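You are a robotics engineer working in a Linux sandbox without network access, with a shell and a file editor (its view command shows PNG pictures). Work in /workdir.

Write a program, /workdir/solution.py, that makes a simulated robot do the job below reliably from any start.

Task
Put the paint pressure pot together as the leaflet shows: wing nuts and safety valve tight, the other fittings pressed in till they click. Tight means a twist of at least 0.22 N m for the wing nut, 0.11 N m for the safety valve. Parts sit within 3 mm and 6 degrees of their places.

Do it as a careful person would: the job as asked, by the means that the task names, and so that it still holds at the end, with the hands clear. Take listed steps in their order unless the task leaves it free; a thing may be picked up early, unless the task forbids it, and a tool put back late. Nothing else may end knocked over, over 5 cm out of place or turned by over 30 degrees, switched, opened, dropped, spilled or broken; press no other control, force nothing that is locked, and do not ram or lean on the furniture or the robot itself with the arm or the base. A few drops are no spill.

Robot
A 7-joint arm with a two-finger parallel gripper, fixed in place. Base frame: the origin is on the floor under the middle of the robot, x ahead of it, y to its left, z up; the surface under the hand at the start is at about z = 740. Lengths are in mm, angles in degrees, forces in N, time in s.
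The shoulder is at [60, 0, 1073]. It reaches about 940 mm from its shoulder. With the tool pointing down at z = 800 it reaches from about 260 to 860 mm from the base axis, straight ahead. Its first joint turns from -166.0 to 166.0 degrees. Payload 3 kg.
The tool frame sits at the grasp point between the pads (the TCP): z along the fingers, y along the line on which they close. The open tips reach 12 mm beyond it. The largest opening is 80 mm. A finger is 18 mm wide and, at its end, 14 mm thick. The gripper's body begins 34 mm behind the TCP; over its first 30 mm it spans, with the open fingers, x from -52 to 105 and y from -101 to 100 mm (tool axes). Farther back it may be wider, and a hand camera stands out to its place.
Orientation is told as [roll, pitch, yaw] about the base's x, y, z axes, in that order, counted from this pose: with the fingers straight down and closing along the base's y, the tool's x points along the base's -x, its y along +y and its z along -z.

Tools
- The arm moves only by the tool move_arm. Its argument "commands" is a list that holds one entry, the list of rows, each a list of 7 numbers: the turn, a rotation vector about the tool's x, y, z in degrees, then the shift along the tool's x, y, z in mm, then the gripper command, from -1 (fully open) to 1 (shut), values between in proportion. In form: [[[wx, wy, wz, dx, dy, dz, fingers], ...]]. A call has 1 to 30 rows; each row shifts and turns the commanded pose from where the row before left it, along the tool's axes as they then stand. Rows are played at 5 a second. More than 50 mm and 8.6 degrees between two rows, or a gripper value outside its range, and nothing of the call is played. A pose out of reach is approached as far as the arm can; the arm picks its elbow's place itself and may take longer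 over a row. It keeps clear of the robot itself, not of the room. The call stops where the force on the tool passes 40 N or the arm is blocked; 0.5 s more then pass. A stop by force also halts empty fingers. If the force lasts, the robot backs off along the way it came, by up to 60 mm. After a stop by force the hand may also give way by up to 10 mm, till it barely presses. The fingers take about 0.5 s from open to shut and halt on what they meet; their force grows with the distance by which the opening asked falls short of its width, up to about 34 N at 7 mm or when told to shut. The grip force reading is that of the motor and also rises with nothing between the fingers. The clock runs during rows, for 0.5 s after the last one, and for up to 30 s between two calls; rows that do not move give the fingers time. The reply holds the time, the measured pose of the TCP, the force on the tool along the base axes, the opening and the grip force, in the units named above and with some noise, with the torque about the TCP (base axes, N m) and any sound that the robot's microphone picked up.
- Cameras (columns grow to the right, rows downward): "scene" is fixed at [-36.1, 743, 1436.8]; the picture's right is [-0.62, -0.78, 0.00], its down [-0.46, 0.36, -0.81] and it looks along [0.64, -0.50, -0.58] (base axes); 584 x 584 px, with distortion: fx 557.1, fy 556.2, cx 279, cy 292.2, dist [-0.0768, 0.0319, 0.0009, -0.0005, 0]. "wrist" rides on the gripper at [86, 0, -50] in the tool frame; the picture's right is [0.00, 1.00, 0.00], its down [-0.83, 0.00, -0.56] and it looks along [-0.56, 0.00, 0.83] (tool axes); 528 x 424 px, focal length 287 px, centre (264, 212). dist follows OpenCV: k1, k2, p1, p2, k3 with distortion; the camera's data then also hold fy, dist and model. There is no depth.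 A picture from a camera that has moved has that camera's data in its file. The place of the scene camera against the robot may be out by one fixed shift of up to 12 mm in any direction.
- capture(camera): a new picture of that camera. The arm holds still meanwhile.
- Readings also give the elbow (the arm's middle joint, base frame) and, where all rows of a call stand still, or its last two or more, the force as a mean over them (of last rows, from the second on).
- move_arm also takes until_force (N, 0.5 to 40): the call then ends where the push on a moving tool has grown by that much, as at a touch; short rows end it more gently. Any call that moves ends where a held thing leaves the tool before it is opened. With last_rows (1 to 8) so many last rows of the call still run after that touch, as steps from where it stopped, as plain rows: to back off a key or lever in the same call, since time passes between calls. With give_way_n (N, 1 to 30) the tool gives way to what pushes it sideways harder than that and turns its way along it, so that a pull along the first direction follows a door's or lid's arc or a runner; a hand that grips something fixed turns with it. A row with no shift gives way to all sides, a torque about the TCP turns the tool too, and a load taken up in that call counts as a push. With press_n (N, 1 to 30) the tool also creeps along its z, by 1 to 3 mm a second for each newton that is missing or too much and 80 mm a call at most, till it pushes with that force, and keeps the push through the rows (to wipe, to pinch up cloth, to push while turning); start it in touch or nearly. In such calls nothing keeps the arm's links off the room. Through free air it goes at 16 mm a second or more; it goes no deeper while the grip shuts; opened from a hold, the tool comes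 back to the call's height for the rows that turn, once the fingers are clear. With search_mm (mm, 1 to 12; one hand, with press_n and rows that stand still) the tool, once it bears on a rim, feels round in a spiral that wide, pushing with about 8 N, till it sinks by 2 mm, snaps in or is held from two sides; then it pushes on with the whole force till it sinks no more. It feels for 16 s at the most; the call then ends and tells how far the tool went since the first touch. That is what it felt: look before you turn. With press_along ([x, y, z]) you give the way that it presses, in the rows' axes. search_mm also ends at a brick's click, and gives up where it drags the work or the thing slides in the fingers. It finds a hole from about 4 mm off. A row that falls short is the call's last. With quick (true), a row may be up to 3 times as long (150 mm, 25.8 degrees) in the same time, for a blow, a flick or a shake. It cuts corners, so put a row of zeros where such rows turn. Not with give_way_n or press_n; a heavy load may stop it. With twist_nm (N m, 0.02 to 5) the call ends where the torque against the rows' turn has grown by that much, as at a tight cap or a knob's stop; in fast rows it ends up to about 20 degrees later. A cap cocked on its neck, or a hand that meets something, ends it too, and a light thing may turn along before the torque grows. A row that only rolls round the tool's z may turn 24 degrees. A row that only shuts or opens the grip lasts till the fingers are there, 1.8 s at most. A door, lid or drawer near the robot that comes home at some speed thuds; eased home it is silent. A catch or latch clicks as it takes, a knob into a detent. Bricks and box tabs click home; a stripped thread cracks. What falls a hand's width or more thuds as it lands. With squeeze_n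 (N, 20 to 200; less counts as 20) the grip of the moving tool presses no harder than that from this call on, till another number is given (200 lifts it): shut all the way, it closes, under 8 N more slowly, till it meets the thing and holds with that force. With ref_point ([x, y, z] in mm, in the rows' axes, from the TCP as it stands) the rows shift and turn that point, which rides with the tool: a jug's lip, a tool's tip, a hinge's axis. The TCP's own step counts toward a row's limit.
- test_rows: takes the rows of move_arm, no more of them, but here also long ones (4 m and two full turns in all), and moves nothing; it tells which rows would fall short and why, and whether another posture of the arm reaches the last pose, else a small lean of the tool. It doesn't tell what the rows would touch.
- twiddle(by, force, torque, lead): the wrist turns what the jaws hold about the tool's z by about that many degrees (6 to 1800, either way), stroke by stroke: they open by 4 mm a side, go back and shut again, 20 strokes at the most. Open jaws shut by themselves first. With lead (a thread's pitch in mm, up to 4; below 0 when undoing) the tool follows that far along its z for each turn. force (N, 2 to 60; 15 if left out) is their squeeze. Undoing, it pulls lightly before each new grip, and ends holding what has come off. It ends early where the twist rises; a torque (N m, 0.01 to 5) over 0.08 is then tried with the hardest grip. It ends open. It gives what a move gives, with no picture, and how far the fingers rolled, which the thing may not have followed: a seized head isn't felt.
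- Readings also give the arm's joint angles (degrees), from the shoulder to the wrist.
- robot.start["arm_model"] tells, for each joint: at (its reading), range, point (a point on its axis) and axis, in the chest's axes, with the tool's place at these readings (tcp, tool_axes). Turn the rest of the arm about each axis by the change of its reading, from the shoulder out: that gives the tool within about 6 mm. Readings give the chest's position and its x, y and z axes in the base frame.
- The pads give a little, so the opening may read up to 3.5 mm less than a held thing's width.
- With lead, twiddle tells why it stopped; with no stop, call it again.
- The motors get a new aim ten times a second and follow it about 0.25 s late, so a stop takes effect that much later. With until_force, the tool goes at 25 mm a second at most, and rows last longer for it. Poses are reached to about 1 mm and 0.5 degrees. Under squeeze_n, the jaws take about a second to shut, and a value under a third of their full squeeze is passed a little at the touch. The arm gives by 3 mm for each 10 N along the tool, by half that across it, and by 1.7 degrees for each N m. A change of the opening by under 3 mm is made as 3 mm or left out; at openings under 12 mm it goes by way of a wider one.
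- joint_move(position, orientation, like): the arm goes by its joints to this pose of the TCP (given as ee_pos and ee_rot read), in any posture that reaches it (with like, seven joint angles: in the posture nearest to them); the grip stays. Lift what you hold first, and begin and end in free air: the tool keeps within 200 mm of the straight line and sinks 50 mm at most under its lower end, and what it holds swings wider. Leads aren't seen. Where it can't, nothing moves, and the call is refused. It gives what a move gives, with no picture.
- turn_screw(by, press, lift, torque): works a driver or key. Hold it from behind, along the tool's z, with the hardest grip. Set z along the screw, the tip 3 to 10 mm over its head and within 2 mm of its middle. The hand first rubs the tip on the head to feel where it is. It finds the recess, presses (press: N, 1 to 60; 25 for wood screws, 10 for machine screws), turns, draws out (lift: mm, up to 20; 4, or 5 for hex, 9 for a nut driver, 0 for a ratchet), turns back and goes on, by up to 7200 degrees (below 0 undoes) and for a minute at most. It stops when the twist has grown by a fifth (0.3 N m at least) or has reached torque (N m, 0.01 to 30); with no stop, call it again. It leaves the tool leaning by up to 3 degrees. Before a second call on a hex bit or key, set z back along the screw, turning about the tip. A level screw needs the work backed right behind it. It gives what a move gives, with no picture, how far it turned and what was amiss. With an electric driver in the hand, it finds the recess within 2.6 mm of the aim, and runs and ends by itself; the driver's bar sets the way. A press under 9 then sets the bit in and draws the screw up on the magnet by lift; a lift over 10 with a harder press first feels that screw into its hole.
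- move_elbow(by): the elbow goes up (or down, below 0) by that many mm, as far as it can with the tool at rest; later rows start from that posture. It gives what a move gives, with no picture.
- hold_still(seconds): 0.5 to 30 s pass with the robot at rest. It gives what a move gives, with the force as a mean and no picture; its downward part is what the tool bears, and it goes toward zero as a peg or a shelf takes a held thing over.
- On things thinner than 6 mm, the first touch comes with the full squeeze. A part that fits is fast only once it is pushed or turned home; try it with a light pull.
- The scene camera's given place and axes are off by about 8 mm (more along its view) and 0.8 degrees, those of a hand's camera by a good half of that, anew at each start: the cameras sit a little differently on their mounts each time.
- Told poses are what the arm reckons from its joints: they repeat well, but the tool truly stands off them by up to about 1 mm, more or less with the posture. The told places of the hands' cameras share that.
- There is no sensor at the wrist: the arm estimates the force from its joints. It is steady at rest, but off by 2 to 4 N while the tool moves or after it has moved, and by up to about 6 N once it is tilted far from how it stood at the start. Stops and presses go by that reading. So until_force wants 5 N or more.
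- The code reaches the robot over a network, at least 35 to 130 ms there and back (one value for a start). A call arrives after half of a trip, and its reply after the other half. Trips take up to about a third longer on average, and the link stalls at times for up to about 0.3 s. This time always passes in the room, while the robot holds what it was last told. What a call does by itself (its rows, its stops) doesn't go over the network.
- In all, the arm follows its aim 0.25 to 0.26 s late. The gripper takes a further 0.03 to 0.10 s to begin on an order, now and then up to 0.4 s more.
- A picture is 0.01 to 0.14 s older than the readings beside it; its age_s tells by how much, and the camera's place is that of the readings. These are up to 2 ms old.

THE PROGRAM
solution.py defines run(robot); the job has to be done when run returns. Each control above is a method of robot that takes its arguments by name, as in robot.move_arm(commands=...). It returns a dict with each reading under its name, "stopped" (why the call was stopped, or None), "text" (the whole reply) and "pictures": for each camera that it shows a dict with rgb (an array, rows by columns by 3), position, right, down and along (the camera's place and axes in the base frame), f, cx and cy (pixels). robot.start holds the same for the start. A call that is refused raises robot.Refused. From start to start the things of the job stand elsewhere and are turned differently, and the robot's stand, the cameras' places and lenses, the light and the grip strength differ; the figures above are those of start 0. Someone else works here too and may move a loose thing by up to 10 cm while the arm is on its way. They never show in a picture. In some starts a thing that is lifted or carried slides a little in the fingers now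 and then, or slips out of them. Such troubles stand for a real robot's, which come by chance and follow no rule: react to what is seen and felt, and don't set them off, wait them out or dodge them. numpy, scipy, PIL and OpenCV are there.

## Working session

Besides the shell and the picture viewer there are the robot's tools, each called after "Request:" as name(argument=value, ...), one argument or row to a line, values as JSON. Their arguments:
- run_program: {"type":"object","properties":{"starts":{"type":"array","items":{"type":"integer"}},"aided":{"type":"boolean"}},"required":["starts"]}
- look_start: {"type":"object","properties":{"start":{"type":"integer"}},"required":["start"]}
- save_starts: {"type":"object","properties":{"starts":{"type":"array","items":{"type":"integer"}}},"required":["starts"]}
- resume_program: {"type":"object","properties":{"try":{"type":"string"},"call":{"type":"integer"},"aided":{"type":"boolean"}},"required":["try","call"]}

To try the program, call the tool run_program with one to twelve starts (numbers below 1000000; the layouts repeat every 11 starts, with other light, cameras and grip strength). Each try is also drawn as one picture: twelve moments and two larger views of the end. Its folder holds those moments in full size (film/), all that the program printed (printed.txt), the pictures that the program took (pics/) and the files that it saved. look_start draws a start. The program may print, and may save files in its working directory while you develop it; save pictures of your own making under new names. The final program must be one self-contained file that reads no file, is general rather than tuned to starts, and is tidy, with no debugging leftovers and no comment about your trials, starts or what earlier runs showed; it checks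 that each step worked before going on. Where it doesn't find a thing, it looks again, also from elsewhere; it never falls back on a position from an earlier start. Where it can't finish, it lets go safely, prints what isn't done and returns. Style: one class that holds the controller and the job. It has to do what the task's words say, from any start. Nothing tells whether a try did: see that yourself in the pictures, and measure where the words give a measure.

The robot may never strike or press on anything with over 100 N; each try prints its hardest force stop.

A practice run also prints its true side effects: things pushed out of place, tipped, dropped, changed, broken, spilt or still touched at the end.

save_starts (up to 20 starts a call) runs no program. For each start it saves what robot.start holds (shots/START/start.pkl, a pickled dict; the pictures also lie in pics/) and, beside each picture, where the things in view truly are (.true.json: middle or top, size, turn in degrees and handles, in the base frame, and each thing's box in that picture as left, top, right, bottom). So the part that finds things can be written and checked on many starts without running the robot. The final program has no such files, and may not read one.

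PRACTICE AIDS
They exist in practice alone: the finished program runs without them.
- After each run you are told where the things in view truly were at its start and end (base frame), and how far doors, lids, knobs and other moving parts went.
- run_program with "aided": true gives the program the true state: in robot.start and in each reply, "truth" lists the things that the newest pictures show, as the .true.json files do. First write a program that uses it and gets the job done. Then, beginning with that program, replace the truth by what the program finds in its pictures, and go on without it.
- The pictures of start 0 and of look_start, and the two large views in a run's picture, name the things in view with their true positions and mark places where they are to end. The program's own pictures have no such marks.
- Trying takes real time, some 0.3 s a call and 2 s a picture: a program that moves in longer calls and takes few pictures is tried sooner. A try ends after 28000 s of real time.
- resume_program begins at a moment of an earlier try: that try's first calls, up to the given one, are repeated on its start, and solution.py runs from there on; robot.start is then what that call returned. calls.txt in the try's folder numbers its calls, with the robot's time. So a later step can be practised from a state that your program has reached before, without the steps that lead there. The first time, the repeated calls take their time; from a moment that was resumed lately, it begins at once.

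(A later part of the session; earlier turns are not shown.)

```bash
cd /workdir && sed -n 860,1230p solution.py
```

```text
            up, over = (self.drawn_in(raised_to(pose, height)) for pose in (self.tool, way_in[0]))
            if all(self.clear(pose) for pose in self.line(up, over, 25)[:-1]):
                break
        self.move(up, over, *way_in)

    def creep(self, goal, pace=2.5, force=9):
        """Moves slowly to a pose. Tells whether it got there; a stop after which no force is left doesn't count."""
        before = np.array(self.reply["ft_force"])
        for _ in range(3):
            if self.play(self.line(self.tool, goal, pace), until_force=force):
                return True
            if norm(self.reply["ft_force"] - before) > 0.4 * force:
                break
        return False

    def set_fingers(self, width):
        """Opens or shuts the fingers; if their tips catch on the ground, once more a little higher."""
        self.width = float(np.clip(width, 0, 80))
        if not self.play([self.tool]):
            self.play([shifted(self.tool, UP * 0.6)])

    # ------------------------------------------------------------ seeing

    def look(self):
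        """A view from the hand's camera. Up to three pictures are averaged if they are grainy."""
        shots = []
        for _ in range(3):
            picture = self.robot.capture(camera="wrist")["pictures"]["wrist"]
            shots.append(picture["rgb"])
            view = make_view({**picture, "rgb": np.mean(shots, 0)})
            if view.faint < 0.19:
                break
        view.tool, view.pose = self.tool, self.tool @ self.camera
        view.screens = [(fingers(round(self.opening) - 1), view.tool), (PALM[:1], view.tool)]
        return view

    def overhead(self, point, height, twist=0.0):
        """The pose with the fingers down over a point, or as near as the arm's length and the side wall allow."""
        if self.board is not None:
            point = point + self.board[:3, 1] * max(0, -420 - place(inverse(self.board), point)[1])
        return self.drawn_in(self.pose_of(np.array([*point[:2], height, 0, 0, 0, twist])))

    def find_board(self):
        """Finds the board in the room, moving the hand aside and looking with its camera too if need be."""
        for azimuth in (0, 60, -30, 30, None):
            for camera in ("scene", "wrist"):
                board = find_bench(make_view(self.robot.capture(camera=camera)["pictures"][camera]), self.shoulder)
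                if board is not None:
                    return board
            if azimuth is not None:
                self.move(self.overhead(place(frame(*self.shoulder, azimuth), (480, 0, 0)), 1180))
        raise RuntimeError("the board doesn't show")

    def calibrate(self):
        """Looks at the pot with the wrist turned all round, which shows how the camera sits on the hand."""
        board = self.find_board()
        self.move(self.overhead(board[:3, 3], self.tool[2, 3]), self.overhead(board[:3, 3], 1090))
        view = self.look()
        board = slide(view, BENCH, board, grid(80, 5), slack=3)[1]
        board = fit([view], BENCH, board, (9, 9, 9, 1, 1, 3), spans=(10, 8, 5, 3, 2))
        board, shape, views, poses = levelled(raised_to(board, BOARD_HEIGHT)), SHAPES["pot"], [], []
        for aside, height, twist in ((0, 1030, -90), (-110, 1010, 0), (110, 1010, 0), (0, 1030, 90), (0, 1030, 180),
                                     (0, 960, 180), (0, 960, 0)):
            self.move(self.overhead(place(board, (0, aside, 0)), height, twist))
            views.append(self.look())
            pose = slide(views[-1], shape, board, grid(36, 2), slack=3)[1]
            poses.append(fit(views[-1:], shape, pose, (9, 9, 9, 1, 1, 3), spans=(10, 8, 5, 3, 2, 2)))
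        mount, pot = fit_mount(views, shape, poses)
        if credit(views, shape, pot, ()) < 0.35:
            raise RuntimeError("the pot doesn't show clearly")
        self.camera, self.board, self.pot.pose = mount, pot, pot

    def loose(self):
        return [part for part in self.parts if not part.placed and part is not self.held]

    def unclaimed(self, part, pose):
        """Whether no other part is known to be at this pose."""
        return all(norm(place(pose, middle_of(part.kind)) - place(other.pose, middle_of(other.kind))) > 15
                   for other in self.parts if other is not part and other.pose is not None)

    def hunt(self, part, views, centre, reach):
        """The likeliest poses of a part in the views, best first.

        At the first look only nuts are thought to lie. Later, a small part may also lean in any way.
        """
        def judged(matches):
            found = (refine(views, kind, pose, others) for _, pose in matches)
            return best_of((score, pose) for score, pose in found if self.unclaimed(part, pose)
                           and not touches([(SHAPES[kind], shifted(pose, 4 * UP))], others[:1], -3))

        kind, others, matches = part.kind, self.bodies(part), []
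        views = [without(view, others) for view in views]
        for lying in (False, True) if kind == "nut" or kind in LYING and self.surveys else (False,):
            rough = resting_matches(views, kind, resting_poses(kind, lying), self.board, centre, reach, others)
            matches += best_of(rough, 4 + int(reach / (30 if lying else 100)))
        found = judged(matches)
        if self.surveys and not is_large(kind) and (kind in BRASS or not found or found[0][0] < 0.45):
            middles = [place(pose, middle_of(kind)) for _, pose in best_of(matches) if self.unclaimed(part, pose)]
            spots = brass_spots(views) if kind in BRASS else distinct(middles, 15)[:4]
            found += judged(best_of(tumbled_matches(views, kind, spots, others), 10))
        return best_of(found)

    def adopt(self, part, found, least):
        """Gives a part the likeliest pose found, if good enough. Each vain look at a place counts against it."""
        def doubt(pose):
            return 0.15 * sum(norm(place(pose, middle_of(part.kind)) - spot) < 15 for spot in part.bare_spots)

        found = [(score - doubt(pose), pose) for score, pose in found if self.unclaimed(part, pose)]
        part.pose = best_of([(least, None), *found])[0][1]

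    def refit(self, part, views, pose, doubt):
        others = self.bodies(part)
        pose = fit(views, SHAPES[part.kind], pose, doubt, others)
        return credit(views, SHAPES[part.kind], pose, others), pose

    def survey(self):
        """Passes along the board, each time in another way, and finds all the loose parts anew."""
        x, yaw, height = ((-170, 0, 1000), (-60, 90, 1030), (-170, 0, 1000), (40, -60, 1030))[self.surveys % 4]
        views, found = [], {}
        for y in (-390, -130, 130, 390):
            self.travel(self.drawn_in(raised_to(self.board @ pointing(x, y, 0, yaw), height)))
            views.append(self.look())
        for part in self.loose():
            part.pose = None
        self.board = fit(views, BOARD, self.board, (2, 2, 0.01, 0.01, 0.01, 1), self.bodies()[1:])
        for part in self.loose():
            if part.kind in HOLDERS:
                score, pose = self.refit(part, views, self.board @ frame(*HOLDERS[part.kind]), (3, 3, 1, 1, 1, 3))
                part.pose = pose if score > 0.38 and self.unclaimed(part, pose) else None
        for part in sorted(self.loose(), key=lambda part: part.kind == "nut"):
            if part.pose is None:
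                if part.kind not in found:
                    found[part.kind] = self.hunt(part, views, self.board[:3, 3], 600)
                self.adopt(part, found[part.kind], 0.38)
                part.hints += [hint for hint in found[part.kind] if hint[0] <= 0.38]
        self.surveys += 1

    def locate(self, part):
        """Looks at a part from where the hand is. Tells whether it is there."""
        views, centre = [self.look()], place(part.pose, middle_of(part.kind))
        found = [self.refit(part, views, part.pose, (3, 3, 1, 2, 2, 5))]
        if part.kind not in HOLDERS or found[0][0] < 0.55:
            found += self.hunt(part, views, centre, 20)
        score, part.pose = best_of(found)[0]
        if score < 0.42:
            part.pose, part.last_seen = None, centre
            part.bare_spots.append(centre)
        else:
            part.hints, part.bare_spots = [], []
        return part.pose is not None

    def look_for(self, part):
        """Looks for a part that has gone: from three sides round the place where it was last, then all over.

        If it shows clearly nowhere, the best hint so far is taken, for a closer look to decide.
        """
        if part.last_seen is not None:
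            centre, part.last_seen, views = part.last_seen, None, []
            for twist in (0, 90, -90):
                self.travel(self.drawn_in(self.overhead(centre, 1010, twist) @ frame(x=40)))
                views.append(self.look())
            found = self.hunt(part, views, centre, 170)
            self.adopt(part, found, 0.38)
            part.hints += found
        if part.pose is None:
            self.survey()
        if part.pose is None:
            self.adopt(part, part.hints, 0.2)
        if part.pose is None:
            raise RuntimeError(f"the {part.kind} doesn't show anywhere")

    def look_at_hold(self, view):
        """Measures how the held part sits in the fingers; between the pads it can slide, spin and swivel.

        One view tells little of how far away the part is, so a swivel or a shift that isn't down needs clear signs.
        """
        def merit(pose):
            return support(view, shape, pose, others)[0] - 0.005 * norm(swing(pose[:3, 2], thought[:3, 2]))

        part, others = self.held, self.bodies()
        self.hold[1, 3] = np.sign(self.hold[1, 3]) * part.wall
        shape, thought, spin = SHAPES[part.kind], view.tool @ self.hold, SPINS.get(part.kind, 0)
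        firm, loose = ((3, 1, 0.3, 1, 3, 1) if part.wall else (x, 1, z, 0.3, 3, 1 + spin / 8)
                       for x, z in ((0.25, 2), (2, 1)))
        down = np.outer(np.arange(-9, 21), -UP)
        anyway = np.vstack([grid(15, 1.5)[:, (0, 2, 1)] + (0, y, 6) for y in (-1, 0, 1)]) @ view.tool[:3, :3].T
        spun = [thought @ frame(yaw=yaw) for yaw in np.unique(np.linspace(-spin, spin, 7))]
        turns = [turned(pose, view.tool[:3, 1] * swivel, view.tool[:3, 3])
                 for pose, swivel in product(spun, range(-25, 26, 5))]
        starts = [(thought, firm, 0)]
        for poses, shifts, doubt, cost in ((spun, down, firm, 0.03), (turns, anyway, loose, 0.08)):
            matches = best_of((slide(view, shape, pose, shifts, others, gap=3) for pose in poses), 3)
            starts += [(pose, doubt, cost) for _, pose in matches]
        poses = [(fit([view], shape, pose, doubt, others, axes=view.tool), cost) for pose, doubt, cost in starts]
        score, pose = best_of((merit(pose) - cost, pose) for pose, cost in poses)[0]
        if score < 0.2:
            raise RuntimeError(f"the {part.kind} doesn't show in the fingers")
        self.hold = inverse(view.tool) @ fit([view], shape, pose, firm, others, (2, 1.5, 1.5), view.tool)
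        return score

    def look_at_pot(self, view):
        """Follows the pot, with all that is on it, if it has shifted or turned. The lid has a little play."""
        lid, fitted = self.part("lid"), [self.pot, *(part for part in self.parts if part.placed)]
        on_studs = [self.pot, *(part for part in fitted if part.kind == "nut")]
        groups = ((lid, fitted, 1), (self.pot, on_studs, 0.4)) if lid.placed else ((self.pot, fitted, 1),)
        for base, riders, doubt in groups:
            shape, others = SHAPES[base.kind], self.bodies(base) + self.load(view.tool)
            yaws = (0, 4, -4, 8, -8, 12, -12) if base is lid else (0,)
            poses = [fit([view], shape, base.pose @ frame(yaw=yaw), (doubt, doubt, 0.01, 0.01, 0.01, doubt ** 3),
                         others) for yaw in yaws]
            scores, visible = np.array([support(view, shape, pose, others) for pose in poses]).T
            best = np.argmax(scores - 0.04 * np.sign(np.abs(yaws)))
            if scores[best] > 0.4 and visible[best] > 0.1:
                shift = poses[best] @ inverse(base.pose)
                for thing in riders:
                    thing.pose = shift @ thing.pose

    def part(self, kind):
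        return self.pot if kind == "pot" else next(part for part in self.parts if part.kind == kind)

    # ------------------------------------------------------------ taking parts

    def seat_of(self, part):
        return self.part(part.on).pose @ frame(*part.seat)

    def plan_seat(self, part, hold):
        """The tool's pose at which a part, held like that, is let go on its seat; None if there is none."""
        seat = shifted(self.seat_of(part), UP * part.stop)
        tools = [seat @ frame(yaw=yaw) @ inverse(hold) for yaw in range(0, 360, 360 if part.kind == "lid" else 10)]
        tools = [tool for tool in tools
                 if self.in_reach(tool) and self.in_reach(shifted(tool, UP * (part.entry - part.stop + 12)))]
        tools.sort(key=lambda tool: abs(self.posture(tool)[6] - 45))
        slack, opening = UP * (3.5 if part.wall else 1), part.width + 0.4 * part.spare
        return next((tool for margin in (7, 4, 2, 0.5) for tool in tools
                     if self.has_room(shifted(tool, slack), opening, margin, part)), None)

    def upright_grips(self, part):
        """Ways to take a standing part, as (cost, tool pose, opening, what is done with it next).

        A ring that has caught on the pot's lip is taken a little higher, on its raised side.
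        """
        pose, nut = levelled(part.pose) if tilt(part.pose) < 6 else part.pose, part.kind == "nut"
        sides, rises = ((1, -1), (0, 2.2)) if part.wall else ((0,), (0,))
        for yaw, lean in product(range(0, 360, 180 if nut else 15), range(-28, 29, 4)):
            for side, rise, (extra, share) in product(sides, rises, ((0, 1), (20, 0.5))):
                tool = pose @ frame(yaw=yaw) @ pointing(0, side * part.wall, part.grip + rise, 0, lean)
                higher = place(inverse(part.pose), tool[:3, 3])[2] - part.grip
                yield 2 * abs(lean) + 6 * rise * higher + extra, tool, part.width + share * part.spare, "fit"
        if nut:
            yield from self.wing_grips(pose)

    def wing_grips(self, pose):
        """Ways to take a nut that stands too near something, by both wings or by one, and set it down elsewhere."""
        for yaw, lean, height in product(range(0, 360, 15), (0, 10, -10, 20, -20, 28, -28, 40, 50), (18, 26)):
            skew, cost = abs(wrapped(yaw, 180)), abs(lean) + height
            spots = [(0, 0, 60 if skew in (0, 90) else 100, 52)]
            spots += [(0, aside, 110, 52) for aside in (6, -6) if skew == 90]
            spots += [(across, 0, 100 + skew / 2, 20 + skew / 3) for across in (18, -18) if skew <= 60]
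            for across, aside, extra, width in spots:
                yield cost + extra, pose @ pointing(across, aside, height, yaw, lean), width, "lay"

    def lying_grips(self, part):
        """Ways to take a part that lies on its side.

        A nut is best pinched by the tips of its wings, with these towards the camera, and then stood up. A fitting
        taken with the hand leaning over its top can be fitted in that grip. Else the part is laid down elsewhere.
        """
        nut, skin = part.kind == "nut", place(part.pose, skin_of(SHAPES[part.kind]))
        spots = NUT_PINCHES if nut else [(0, z) for z in (part.grip, part.grip + 4, *np.arange(6, part.grip - 5, 15))]
        for across, along in spots:
            point = place(part.pose, (across, 0, along))
            under = ground_under(self.board, [point, place(part.pose, (0, 0, 3))])
            ground = max([skin[:, 2].min() - 3, *under[under < point[2]]])
            for turn, lean in product(range(-180, 180, 10), (0, 12, -12, 24, -25, -27, 40, 45, 50)):
                low = ground + 0.5 + FINGERTIP * np.cos(np.radians(lean)) + 10 * np.sin(np.radians(abs(lean)))
                tool = pointing(*point[:2], low if nut else max(low, point[2]),
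                                heading(part.pose[:3, 2]) + turn + 180 * nut, lean)
                local = place(inverse(tool), skin)
                width = 2 * np.abs(local[np.abs(local[:, 0]) < 14, 1]).max(initial=0)
                skew = min(abs(wrapped(turn, 180)), 0.5 * abs(wrapped(turn - 90, 180)))
                then, cost = "lay", 140 if skew > 10 else 80 if abs(turn) <= 10 else 90 if abs(turn) >= 170 else 100
                if nut and not across and along > 12 and abs(turn) <= 10 and tilt(part.pose) + lean < 94:
                    then, cost = "stand", 40
                elif not nut and along >= part.grip and abs(turn) <= 10 and tilt(part.pose) - lean < 52:
                    then, cost = "fit", tilt(part.pose) - lean
                cost += 0.4 * skew + 0.3 * abs(lean)
                cost += abs(along - 17) - 17 + 2 * abs(across) if nut else 0.3 * abs(along - part.grip)
                for extra, spare, rise in ((0, 12 if nut else 20, 0), (6, 7 if nut else 10, 0), (9, 12, 3)):
                    if width + spare < 80:
                        yield cost + extra, shifted(tool, UP * rise), width + spare, then

    def plan_grip(self, part):
        """The best way to take a part that leaves the hand room; its cost is infinite if there is none."""
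        options, twist = [], self.posture(self.tool)[6]
        for cost, tool, width, then in self.upright_grips(part) if standing(part) else self.lying_grips(part):
            cost += 0.02 * (abs(self.posture(tool)[6] - twist) + abs(self.posture(tool)[6] - 45))
            cost += 30 * sum(apart(tool, failed) < 15 and abs(tool[:3, 1] @ failed[:3, 1]) > 0.9
                             for failed in self.failed_grips)
            options += [Record(cost=cost + extra, tool=tool, width=width, then=then, margin=margin, bend=bend)
                        for extra, margin, bend in ((0, 6, 3), (6, 3, 3), (14, 1.5, 3), (150, 1.5, -26))]
        for grip in sorted(options, key=lambda grip: grip.cost):
            way = [grip.tool, grip.tool @ frame(z=-25), grip.tool @ frame(z=-60), lifted(part, grip.tool)]
            if (all(self.in_reach(pose, grip.bend) for pose in way)
                    and all(self.has_room(pose, grip.width, grip.margin, part) for pose in way)
                    and self.has_room(grip.tool, part.width, grip.margin, part) and self.way_out(way[2])
                    and (grip.then != "fit" or self.plan_seat(part, inverse(grip.tool) @ part.pose) is not None)):
                return grip
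        return Record(cost=np.inf, tool=None)

    def choose(self, part):
        """Of like parts, this step gets the one that is easiest to take."""
        likes = [other for other in self.loose() if other.kind == part.kind and other.pose is not None]
        if len(likes) > 1:
            easiest = min(likes, key=lambda other: self.plan_grip(other).cost)
            part.pose, easiest.pose = easiest.pose, part.pose

    def hover(self, part, grip):
        self.width = grip.width
        self.travel(self.drawn_in(grip.tool @ frame(z=-100 if is_large(part.kind) else -60)))

    def approach(self, part):
        """Brings the hand over a part until a last look finds it where it was thought to be. Gives the grip."""
        for looks in range(8):
            if part.pose is None:
                self.look_for(part)
            self.choose(part)
            planned, thought = self.plan_grip(part), part.pose
            if planned.tool is None:
                self.travel(self.overhead(part.pose[:3, 3], max(part.pose[2, 3] + part.grip + 110, 940)))
            else:
                self.hover(part, planned)
            if self.locate(part):
                grip = self.plan_grip(part)
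                if grip.tool is None:
                    raise RuntimeError(f"the hand can't get at the {part.kind}")
                if (planned.tool is not None and apart(planned.tool, grip.tool) < 12
                        and norm(turn_of(inverse(planned.tool) @ grip.tool)) < 35):
                    return grip
                if looks > 1 and apart(thought, part.pose) < 2:
                    self.hover(part, grip)
                    return grip
        raise RuntimeError(f"the {part.kind} is never where it seemed to be")

    def pick(self, part, grip):
        """Grips a part and lifts it. For one that lies low, the fingertips go right down onto the ground."""
        self.width = grip.width
        self.failed_grips.append(grip.tool)
        self.move(grip.tool @ frame(z=-40))
        self.settle(grip.tool @ frame(z=-18), pace=15)
        if not self.creep(grip.tool) and apart(self.tool, grip.tool) > 2.5:
            raise RuntimeError(f"the fingers met something beside the {part.kind}")
        if not standing(part) and touches([(fingers(round(grip.width)), grip.tool)], self.bodies(part), 1.5):
            self.creep(shifted(grip.tool, -UP * 4), pace=1, force=5)
        self.set_fingers(part.shut)
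        if abs(self.opening - part.width) > 3 if grip.then == "fit" else self.opening < 1.5:
            self.set_fingers(grip.width)
            raise RuntimeError(f"the fingers missed the {part.kind}")
        self.held, self.hold = part, inverse(self.tool) @ part.pose
        if grip.then == "fit":
            self.hold = turned(self.hold, swing(self.hold[:3, 2], self.hold[:3, 2] * (1, 0, 1)), (0, 0, 0))
        if not self.creep(lifted(part, self.tool), pace=5, force=18):
            self.let_go(0.4)
            raise RuntimeError(f"the {part.kind} doesn't come free")
        self.failed_grips.pop()
        self.leave_edge()

    def leave_edge(self):
        """Carries what is held away from the table's front edge before it is lifted high."""
        here = place(inverse(self.board), self.tool[:3, 3])
        inward = shifted(self.tool, self.board[:3, 0] * (-75 - here[0]))
        for goal in (shifted(inward, UP * rise) for rise in range(0, 90, 10) if here[0] < -90):
```

```bash
cd /workdir && sed -n 1230,1541p solution.py
```

```text
        for goal in (shifted(inward, UP * rise) for rise in range(0, 90, 10) if here[0] < -90):
            if self.in_reach(goal) and self.clear(goal):
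                return self.travel(goal)

    def free_spot(self, tools):
        """A clear place on the board for the hand to go through these poses, given as from the origin."""
        tools = [shifted(tool, UP * max(0, 1.5 - place(tool, skin_of(fingers(60)))[:, 2].min())) for tool in tools]
        spots = [self.board @ frame(x, y) for x in range(-190, 121, 10) for y in range(-420, 421, 10)]
        spots.sort(key=lambda spot: apart(spot, self.tool) + 2 * apart(spot, self.board @ frame(-110, 240)))
        for margin, spot in product((3, 1), spots):
            if not touches([(ELBOW_ROOM, spot)], self.bodies(), margin - 1):
                for twist in (105, 120, 90, 75, 135, 45, 0, -60, -90):
                    turned_spot = frame(*spot[:3, 3], self.azimuth(spot) + twist)
                    poses = [turned_spot @ tool for tool in tools]
                    if (all(self.in_reach(pose) for pose in (turned_spot @ pointing(z=80), *poses))
                            and all(self.has_room(pose, 60, margin) for pose in poses)
                            and not touches(self.load(shifted(poses[0], UP * 9)), self.bodies(), 4)):
                        return turned_spot
        raise RuntimeError("there is no free place on the board")

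    def let_go(self, share):
        """Frees the held part, by that share of the fingers' spare room."""
        part, self.held = self.held, None
        part.pose = self.tool @ self.hold
        self.set_fingers(self.opening + share * part.spare)

    def put_down(self):
        """Sets the held part down on a free place, so that it is easy to take again; its top end is not left low."""
        part = self.held
        hanging = self.tool @ self.hold
        way = -self.tool[:3, 0] if tilt(hanging) < 45 else hanging[:3, 2] * (-1 if part.kind == "nut" else 1)
        most = 0 if tilt(self.tool) < 174 else 34 if self.hold[0, 2] > 0.7 else 24
        by = np.clip(tilt(hanging) - 92, 0, most)
        righting = swing(hanging[:3, 2], UP) * by / max(tilt(hanging), 1)
        tool = frame(yaw=-heading(way)) @ turned(shifted(self.tool, -self.tool[:3, 3]), righting)
        skin = np.vstack([place(self.hold, skin_of(SHAPES[part.kind])), skin_of(fingers(round(self.opening)))])
        tool = shifted(tool, -UP * place(tool, skin)[:, 2].min())
        again = pointing(*place(tool @ self.hold, (0, 0, part.grip))[:2], max(tool[2, 3], 16) + 3,
                         lean=45 if tilt(hanging) > 45 and part.kind != "nut" else 0)
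        tool = self.free_spot([tool, tool @ frame(z=-45), again, again @ frame(z=-60)]) @ tool
        self.travel(shifted(tool, UP * 30))
        self.creep(shifted(tool, UP * 0.5), pace=1.5, force=6)
        self.let_go(0.8)
        self.move(self.tool @ frame(z=-40))

    def set_aside(self):
        """Empties the hand: a part goes back into its holder if it can, else onto a free place."""
        part = self.held
        if part.kind in HOLDERS:
            home = Record(**{**vars(part), "on": "pot", "seat": HOLDERS[part.kind]})
            with suppress(RuntimeError):
                self.bring(home)
                self.lower(home)
                self.let_go(0.8)
            self.back_off()
        if self.held:
            self.put_down()

    def stand_up(self, nut):
        """Leans the hand over and drags the nut's foot on the board, so that it swivels upright between the pads."""
        pivot = place(self.hold, (0, 0, 15)) * (1, 0, 1)
        arc = [pointing(17.2 * np.sin(angle) - 18.4, 0, 17.2 * np.cos(angle) - 0.8, lean=50) @ frame(*-pivot)
               for angle in np.linspace(np.radians(-10) - np.arcsin(self.hold[2, 2]), np.radians(36), 5)]
        way_in = [pointing(*arc[0][:3, 3] + UP * rise, lean=lean) for rise, lean in ((34, 0), (31, 25), (28, 50))]
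        way_in += [shifted(arc[0], UP * 16)]
        spot = self.free_spot([arc[0], arc[-1], *way_in])
        arc, way_in = ([spot @ pose for pose in poses] for poses in (arc, way_in))
        self.travel(way_in[0])
        self.move(*way_in[1:])
        self.settle(shifted(arc[0], UP * 8), pace=15)
        self.creep(shifted(arc[0], -UP * 5), pace=1.2, force=5)
        self.play([shifted(pose, self.tool[:3, 3] - arc[0][:3, 3])
                   for start, end in zip(arc, arc[1:]) for pose in self.line(start, end, 1.5)])
        self.let_go(1)
        nut.pose = spot @ frame(yaw=90)
        self.move(shifted(self.tool, UP * 25), *way_in[2::-1])

    def fetch(self, part):
        """Takes a part up in a grip in which it can be fitted."""
        for _ in range(6):
            grip = self.approach(part)
            self.pick(part, grip)
            if grip.then == "fit":
                return
            if grip.then == "stand" and self.opening > 36:
                self.stand_up(part)
            else:
                self.put_down()
        raise RuntimeError(f"the {part.kind} won't stand up")

    # ------------------------------------------------------------ fitting them

    def aimed(self, part, height):
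        """The tool's pose, near its present one, that holds the part in line with its seat, that far above it."""
        seat, now = self.seat_of(part) @ frame(z=height), self.tool @ self.hold
        if part.kind == "lid":
            return seat @ inverse(self.hold)
        return shifted(turned(self.tool, swing(now[:3, 2], seat[:3, 2]), now[:3, 3]), seat[:3, 3] - now[:3, 3])

    def off_seat(self, part):
        return place(inverse(self.seat_of(part)), (self.tool @ self.hold)[:3, 3])

    def above_seat(self, part):
        return self.off_seat(part)[2]

    def line_up(self, part, height):
        """Brings the held part in line with its seat by sight, and looks again after a large correction."""
        for _ in range(3):
            view = self.look()
            self.look_at_hold(view)
            self.look_at_pot(view)
            self.settle(self.aimed(part, height), pace=5)
            if norm((self.tool @ self.hold - view.tool @ self.hold)[:2, 3]) < 2.5:
                return

    def bring(self, part):
        """Carries the held part to just over its seat."""
        self.look_at_hold(self.look())
        tool = self.plan_seat(part, self.hold)
        if tool is None:
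            raise RuntimeError(f"the {part.kind} can't be fitted as it is held")
        self.travel(shifted(tool, UP * (part.entry - part.stop + 12)))
        self.line_up(part, part.entry + 4)

    def push(self, rows, **options):
        """Lets the arm press straight down, however the hand leans."""
        self.play([self.tool] * rows, press_along=(-UP @ self.tool[:3, :3]).tolist(), **options)

    def feel_for_seat(self, part, radius):
        """Rubs the held part round on the rim till it sinks. As that may drag the pot, it looks where the part went."""
        self.push(3, press_n=5, search_mm=radius)
        view = self.look()
        self.look_at_hold(view)
        self.look_at_pot(view)
        if norm(self.off_seat(part)[:2]) > 5:
            raise RuntimeError(f"the {part.kind} went down beside its seat")

    def lower(self, part):
        """Lowers the held part till it is home. If it rests on the rim it is aimed anew, then felt into place."""
        for radius in (0, 3, 5, None):
            if self.above_seat(part) > part.entry:
                self.creep(self.aimed(part, part.stop if part.entry < 50 else part.entry - 12), pace=2, force=7)
            if part.stop + 8 < self.above_seat(part) < part.entry - 5:
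                if self.creep(shifted(self.tool, UP * (part.stop + 6 - self.above_seat(part))), pace=5):
                    if part.kind == "liner":
                        self.line_up(part, 3)
                        self.line_up(part, part.stop)
                    else:
                        self.creep(shifted(self.tool, UP * (part.stop - self.above_seat(part))), pace=2)
            if self.above_seat(part) < part.stop + (7 if part.kind in PUSH_FITS else 3.5):
                return
            if radius is None or part.wall:
                raise RuntimeError(f"the {part.kind} doesn't go in")
            if radius:
                self.feel_for_seat(part, radius)
            elif self.above_seat(part) > part.entry - 2:
                self.line_up(part, part.entry + 3)

    def press_home(self, part):
        """Presses a push fit in till it clicks, or till it stands a light pull."""
        for force in (21, 28):
            self.push(10, press_n=force)
            self.play([shifted(self.tool, UP * 0.5 * force)] * 2)
            if self.clicked or not self.creep(shifted(self.tool, UP * 7), pace=1.2, force=7):
                return
        raise RuntimeError(f"the {part.kind} doesn't click")

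    def insert(self, part):
        self.bring(part)
        self.clicked = False
        self.lower(part)
        if part.kind in PUSH_FITS:
            self.press_home(part)
        self.let_go(0.4)
        part.placed, part.turned = True, 0.0
        seat = self.seat_of(part)
        part.pose = seat if part.kind in ("lid", *PUSH_FITS) else raised_to(part.pose, seat[2, 3])

    def feel_twist(self, screw, rest):
        """Turns on by small steps till the twist is enough. Gives the twist that goes when the fingers open."""
        for _ in range(7):
            self.roll(2.5)
            torque = self.reply["wrist_torque"][2]
            if torque - rest > 1.4 * screw.enough:
                break
        self.set_fingers(screw.open)
        return torque - self.reply["wrist_torque"][2]

    def tighten(self, part):
        """Screws a nut or the valve down, stroke by stroke, till the wrist feels that it is tight. Tells whether it is.

        The valve is gripped. The jaws only fork a nut's hub and push its wings, which allows the hand to lean.
        """
        screw, seat = SCREWS[part.kind], self.seat_of(part)
        base = (seat[:3, 3] + raised_to(part.pose, seat[2, 3])[:3, 3]) / 2
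        outward = heading(base - self.shoulder)
        leaning = (np.array([*base + UP * screw.height, *-lean * frame(yaw=outward)[:3, 1], 45]) for lean in range(30))
        middle = next(posture for posture in leaning if self.in_reach(self.pose_of(posture)))

        def pose_at(twist):
            return self.pose_of(np.append(middle[:6], twist))

        face = heading(part.pose[:3, 0]) + screw.phase - outward
        if apart(self.tool, pose_at(0)) > 15:
            self.width = screw.open
            self.travel(shifted(pose_at(face + screw.period * ((185 - face) // screw.period)), UP * 30))
        self.set_fingers(screw.open)
        self.settle(pose_at(self.posture(self.tool)[6]), pace=8)
        for _ in range(24):
            first = face + screw.period * ((185 - face) // screw.period)
            self.roll(self.posture(self.tool)[6] - first)
            rest, self.width = self.reply["wrist_torque"][2], screw.shut
            left = screw.travel - part.turned
            pace = 23 if left > 420 else 11 if left > 60 else 5
            self.roll(min(first + 78, 28 * pace), pace, twist_nm=screw.stop)
            loaded = self.reply["stopped"] or self.reply["wrist_torque"][2] - rest > screw.enough
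            torque = self.feel_twist(screw, rest) if loaded else 0.0
            twist, self.width = self.posture(self.tool)[6], screw.open
            face = min(first, twist + screw.lag)
            part.turned += first - face
            part.pose = frame(*base, face + outward - screw.phase)
            if torque > screw.enough:
                return True
            if loaded:
                self.settle(pose_at(twist))
        return False

    def sight(self, part):
        """Where a fitted part shows, as told from its seat; None if it doesn't show clearly."""
        view = self.look()
        self.look_at_pot(view)
        yaws = {"nut": (0, -15, 15), "valve": (0, -20, 20)}.get(part.kind, (0,))
        starts = [shifted(part.pose @ frame(yaw=yaw), shift) for yaw in yaws for shift in grid(2, 2)[::2]]
        doubt = (2, 2, 1, 0.5, 0.5, 1) if part.kind == "liner" else (2, 2, 2, 1, 1, 5)
        score, pose = best_of(self.refit(part, [view], start, doubt) for start in starts)[0]
        return inverse(self.seat_of(part)) @ pose if score > 0.4 else None

    def inspect(self, part, felt_home):
        """Lifts the hand off a fitted part and looks whether it sits right, from a second side if in doubt.

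        A click, or tightness after the full run of the thread, counts for more than an unclear picture.
        """
        self.move(self.drawn_in(shifted(self.tool, UP * 55)), pace=20)
        off = self.sight(part)
        if off is None or not sits_right(part.kind, off):
            twist = self.posture(self.tool)[6]
            self.travel(self.overhead(part.pose[:3, 3], self.tool[2, 3] + 10, twist + (90 if twist < 45 else -90)))
            off = self.sight(part)
        if off is not None and sits_right(part.kind, off):
            if part.kind not in PUSH_FITS:
                part.pose = raised_to(levelled(self.seat_of(part) @ off), self.seat_of(part)[2, 3])
        elif not felt_home:
            part.placed, part.last_seen = off is not None and part.kind in SCREWS, part.pose[:3, 3]
            part.pose = None if off is None else self.seat_of(part) @ off
            raise RuntimeError(f"the {part.kind} doesn't sit right")

    # ------------------------------------------------------------ the job

    def assemble(self, part):
        if not part.placed:
            if self.held is not part:
                self.fetch(part)
            self.insert(part)
        if part.kind in SCREWS:
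            tight = self.tighten(part)
            self.inspect(part, tight and part.turned > 0.8 * SCREWS[part.kind].travel)
            if not tight:
                raise RuntimeError(f"the {part.kind} doesn't get tight")
        else:
            self.inspect(part, part.kind in PUSH_FITS and self.clicked)
        part.done = True

    def back_off(self):
        """Gets the hand off whatever it may be touching."""
        if not self.held and self.reply["gripper_force"] > 5:
            self.set_fingers(self.opening + 12)
        self.creep(self.drawn_in(shifted(self.tool, UP * 40)), pace=5, force=15)

    def persist(self, step, *arguments):
        """Tries a step till it works. Every other new try starts afresh, with an empty hand or a new survey."""
        for attempt in range(7):
            try:
                if attempt:
                    self.back_off()
                if attempt in (2, 4, 6) and self.board is not None:
                    self.set_aside() if self.held else self.survey()
                return step(*arguments)
            except (RuntimeError, ValueError, self.robot.Refused) as trouble:
                print(f"Trouble: {trouble}")
        raise RuntimeError("a step failed again and again")

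    def withdraw(self):
        """Leaves the hand empty and well clear of the work."""
        if self.held:
            self.set_aside()
        if self.board is not None:
            self.travel(self.drawn_in(raised_to(self.tool, max(self.tool[2, 3], 1060))))

    def run(self):
        with suppress(RuntimeError):
            self.persist(self.calibrate)
            self.persist(self.survey)
            for part in self.parts:
                self.persist(self.assemble, part)
        with suppress(RuntimeError):
            self.persist(self.withdraw)
        left = [part.kind for part in self.parts if not part.done]
        print(f"Not done: {', '.join(left)}." if left else "The pot is put together.")


def run(robot):
    PotAssembly(robot).run()
```

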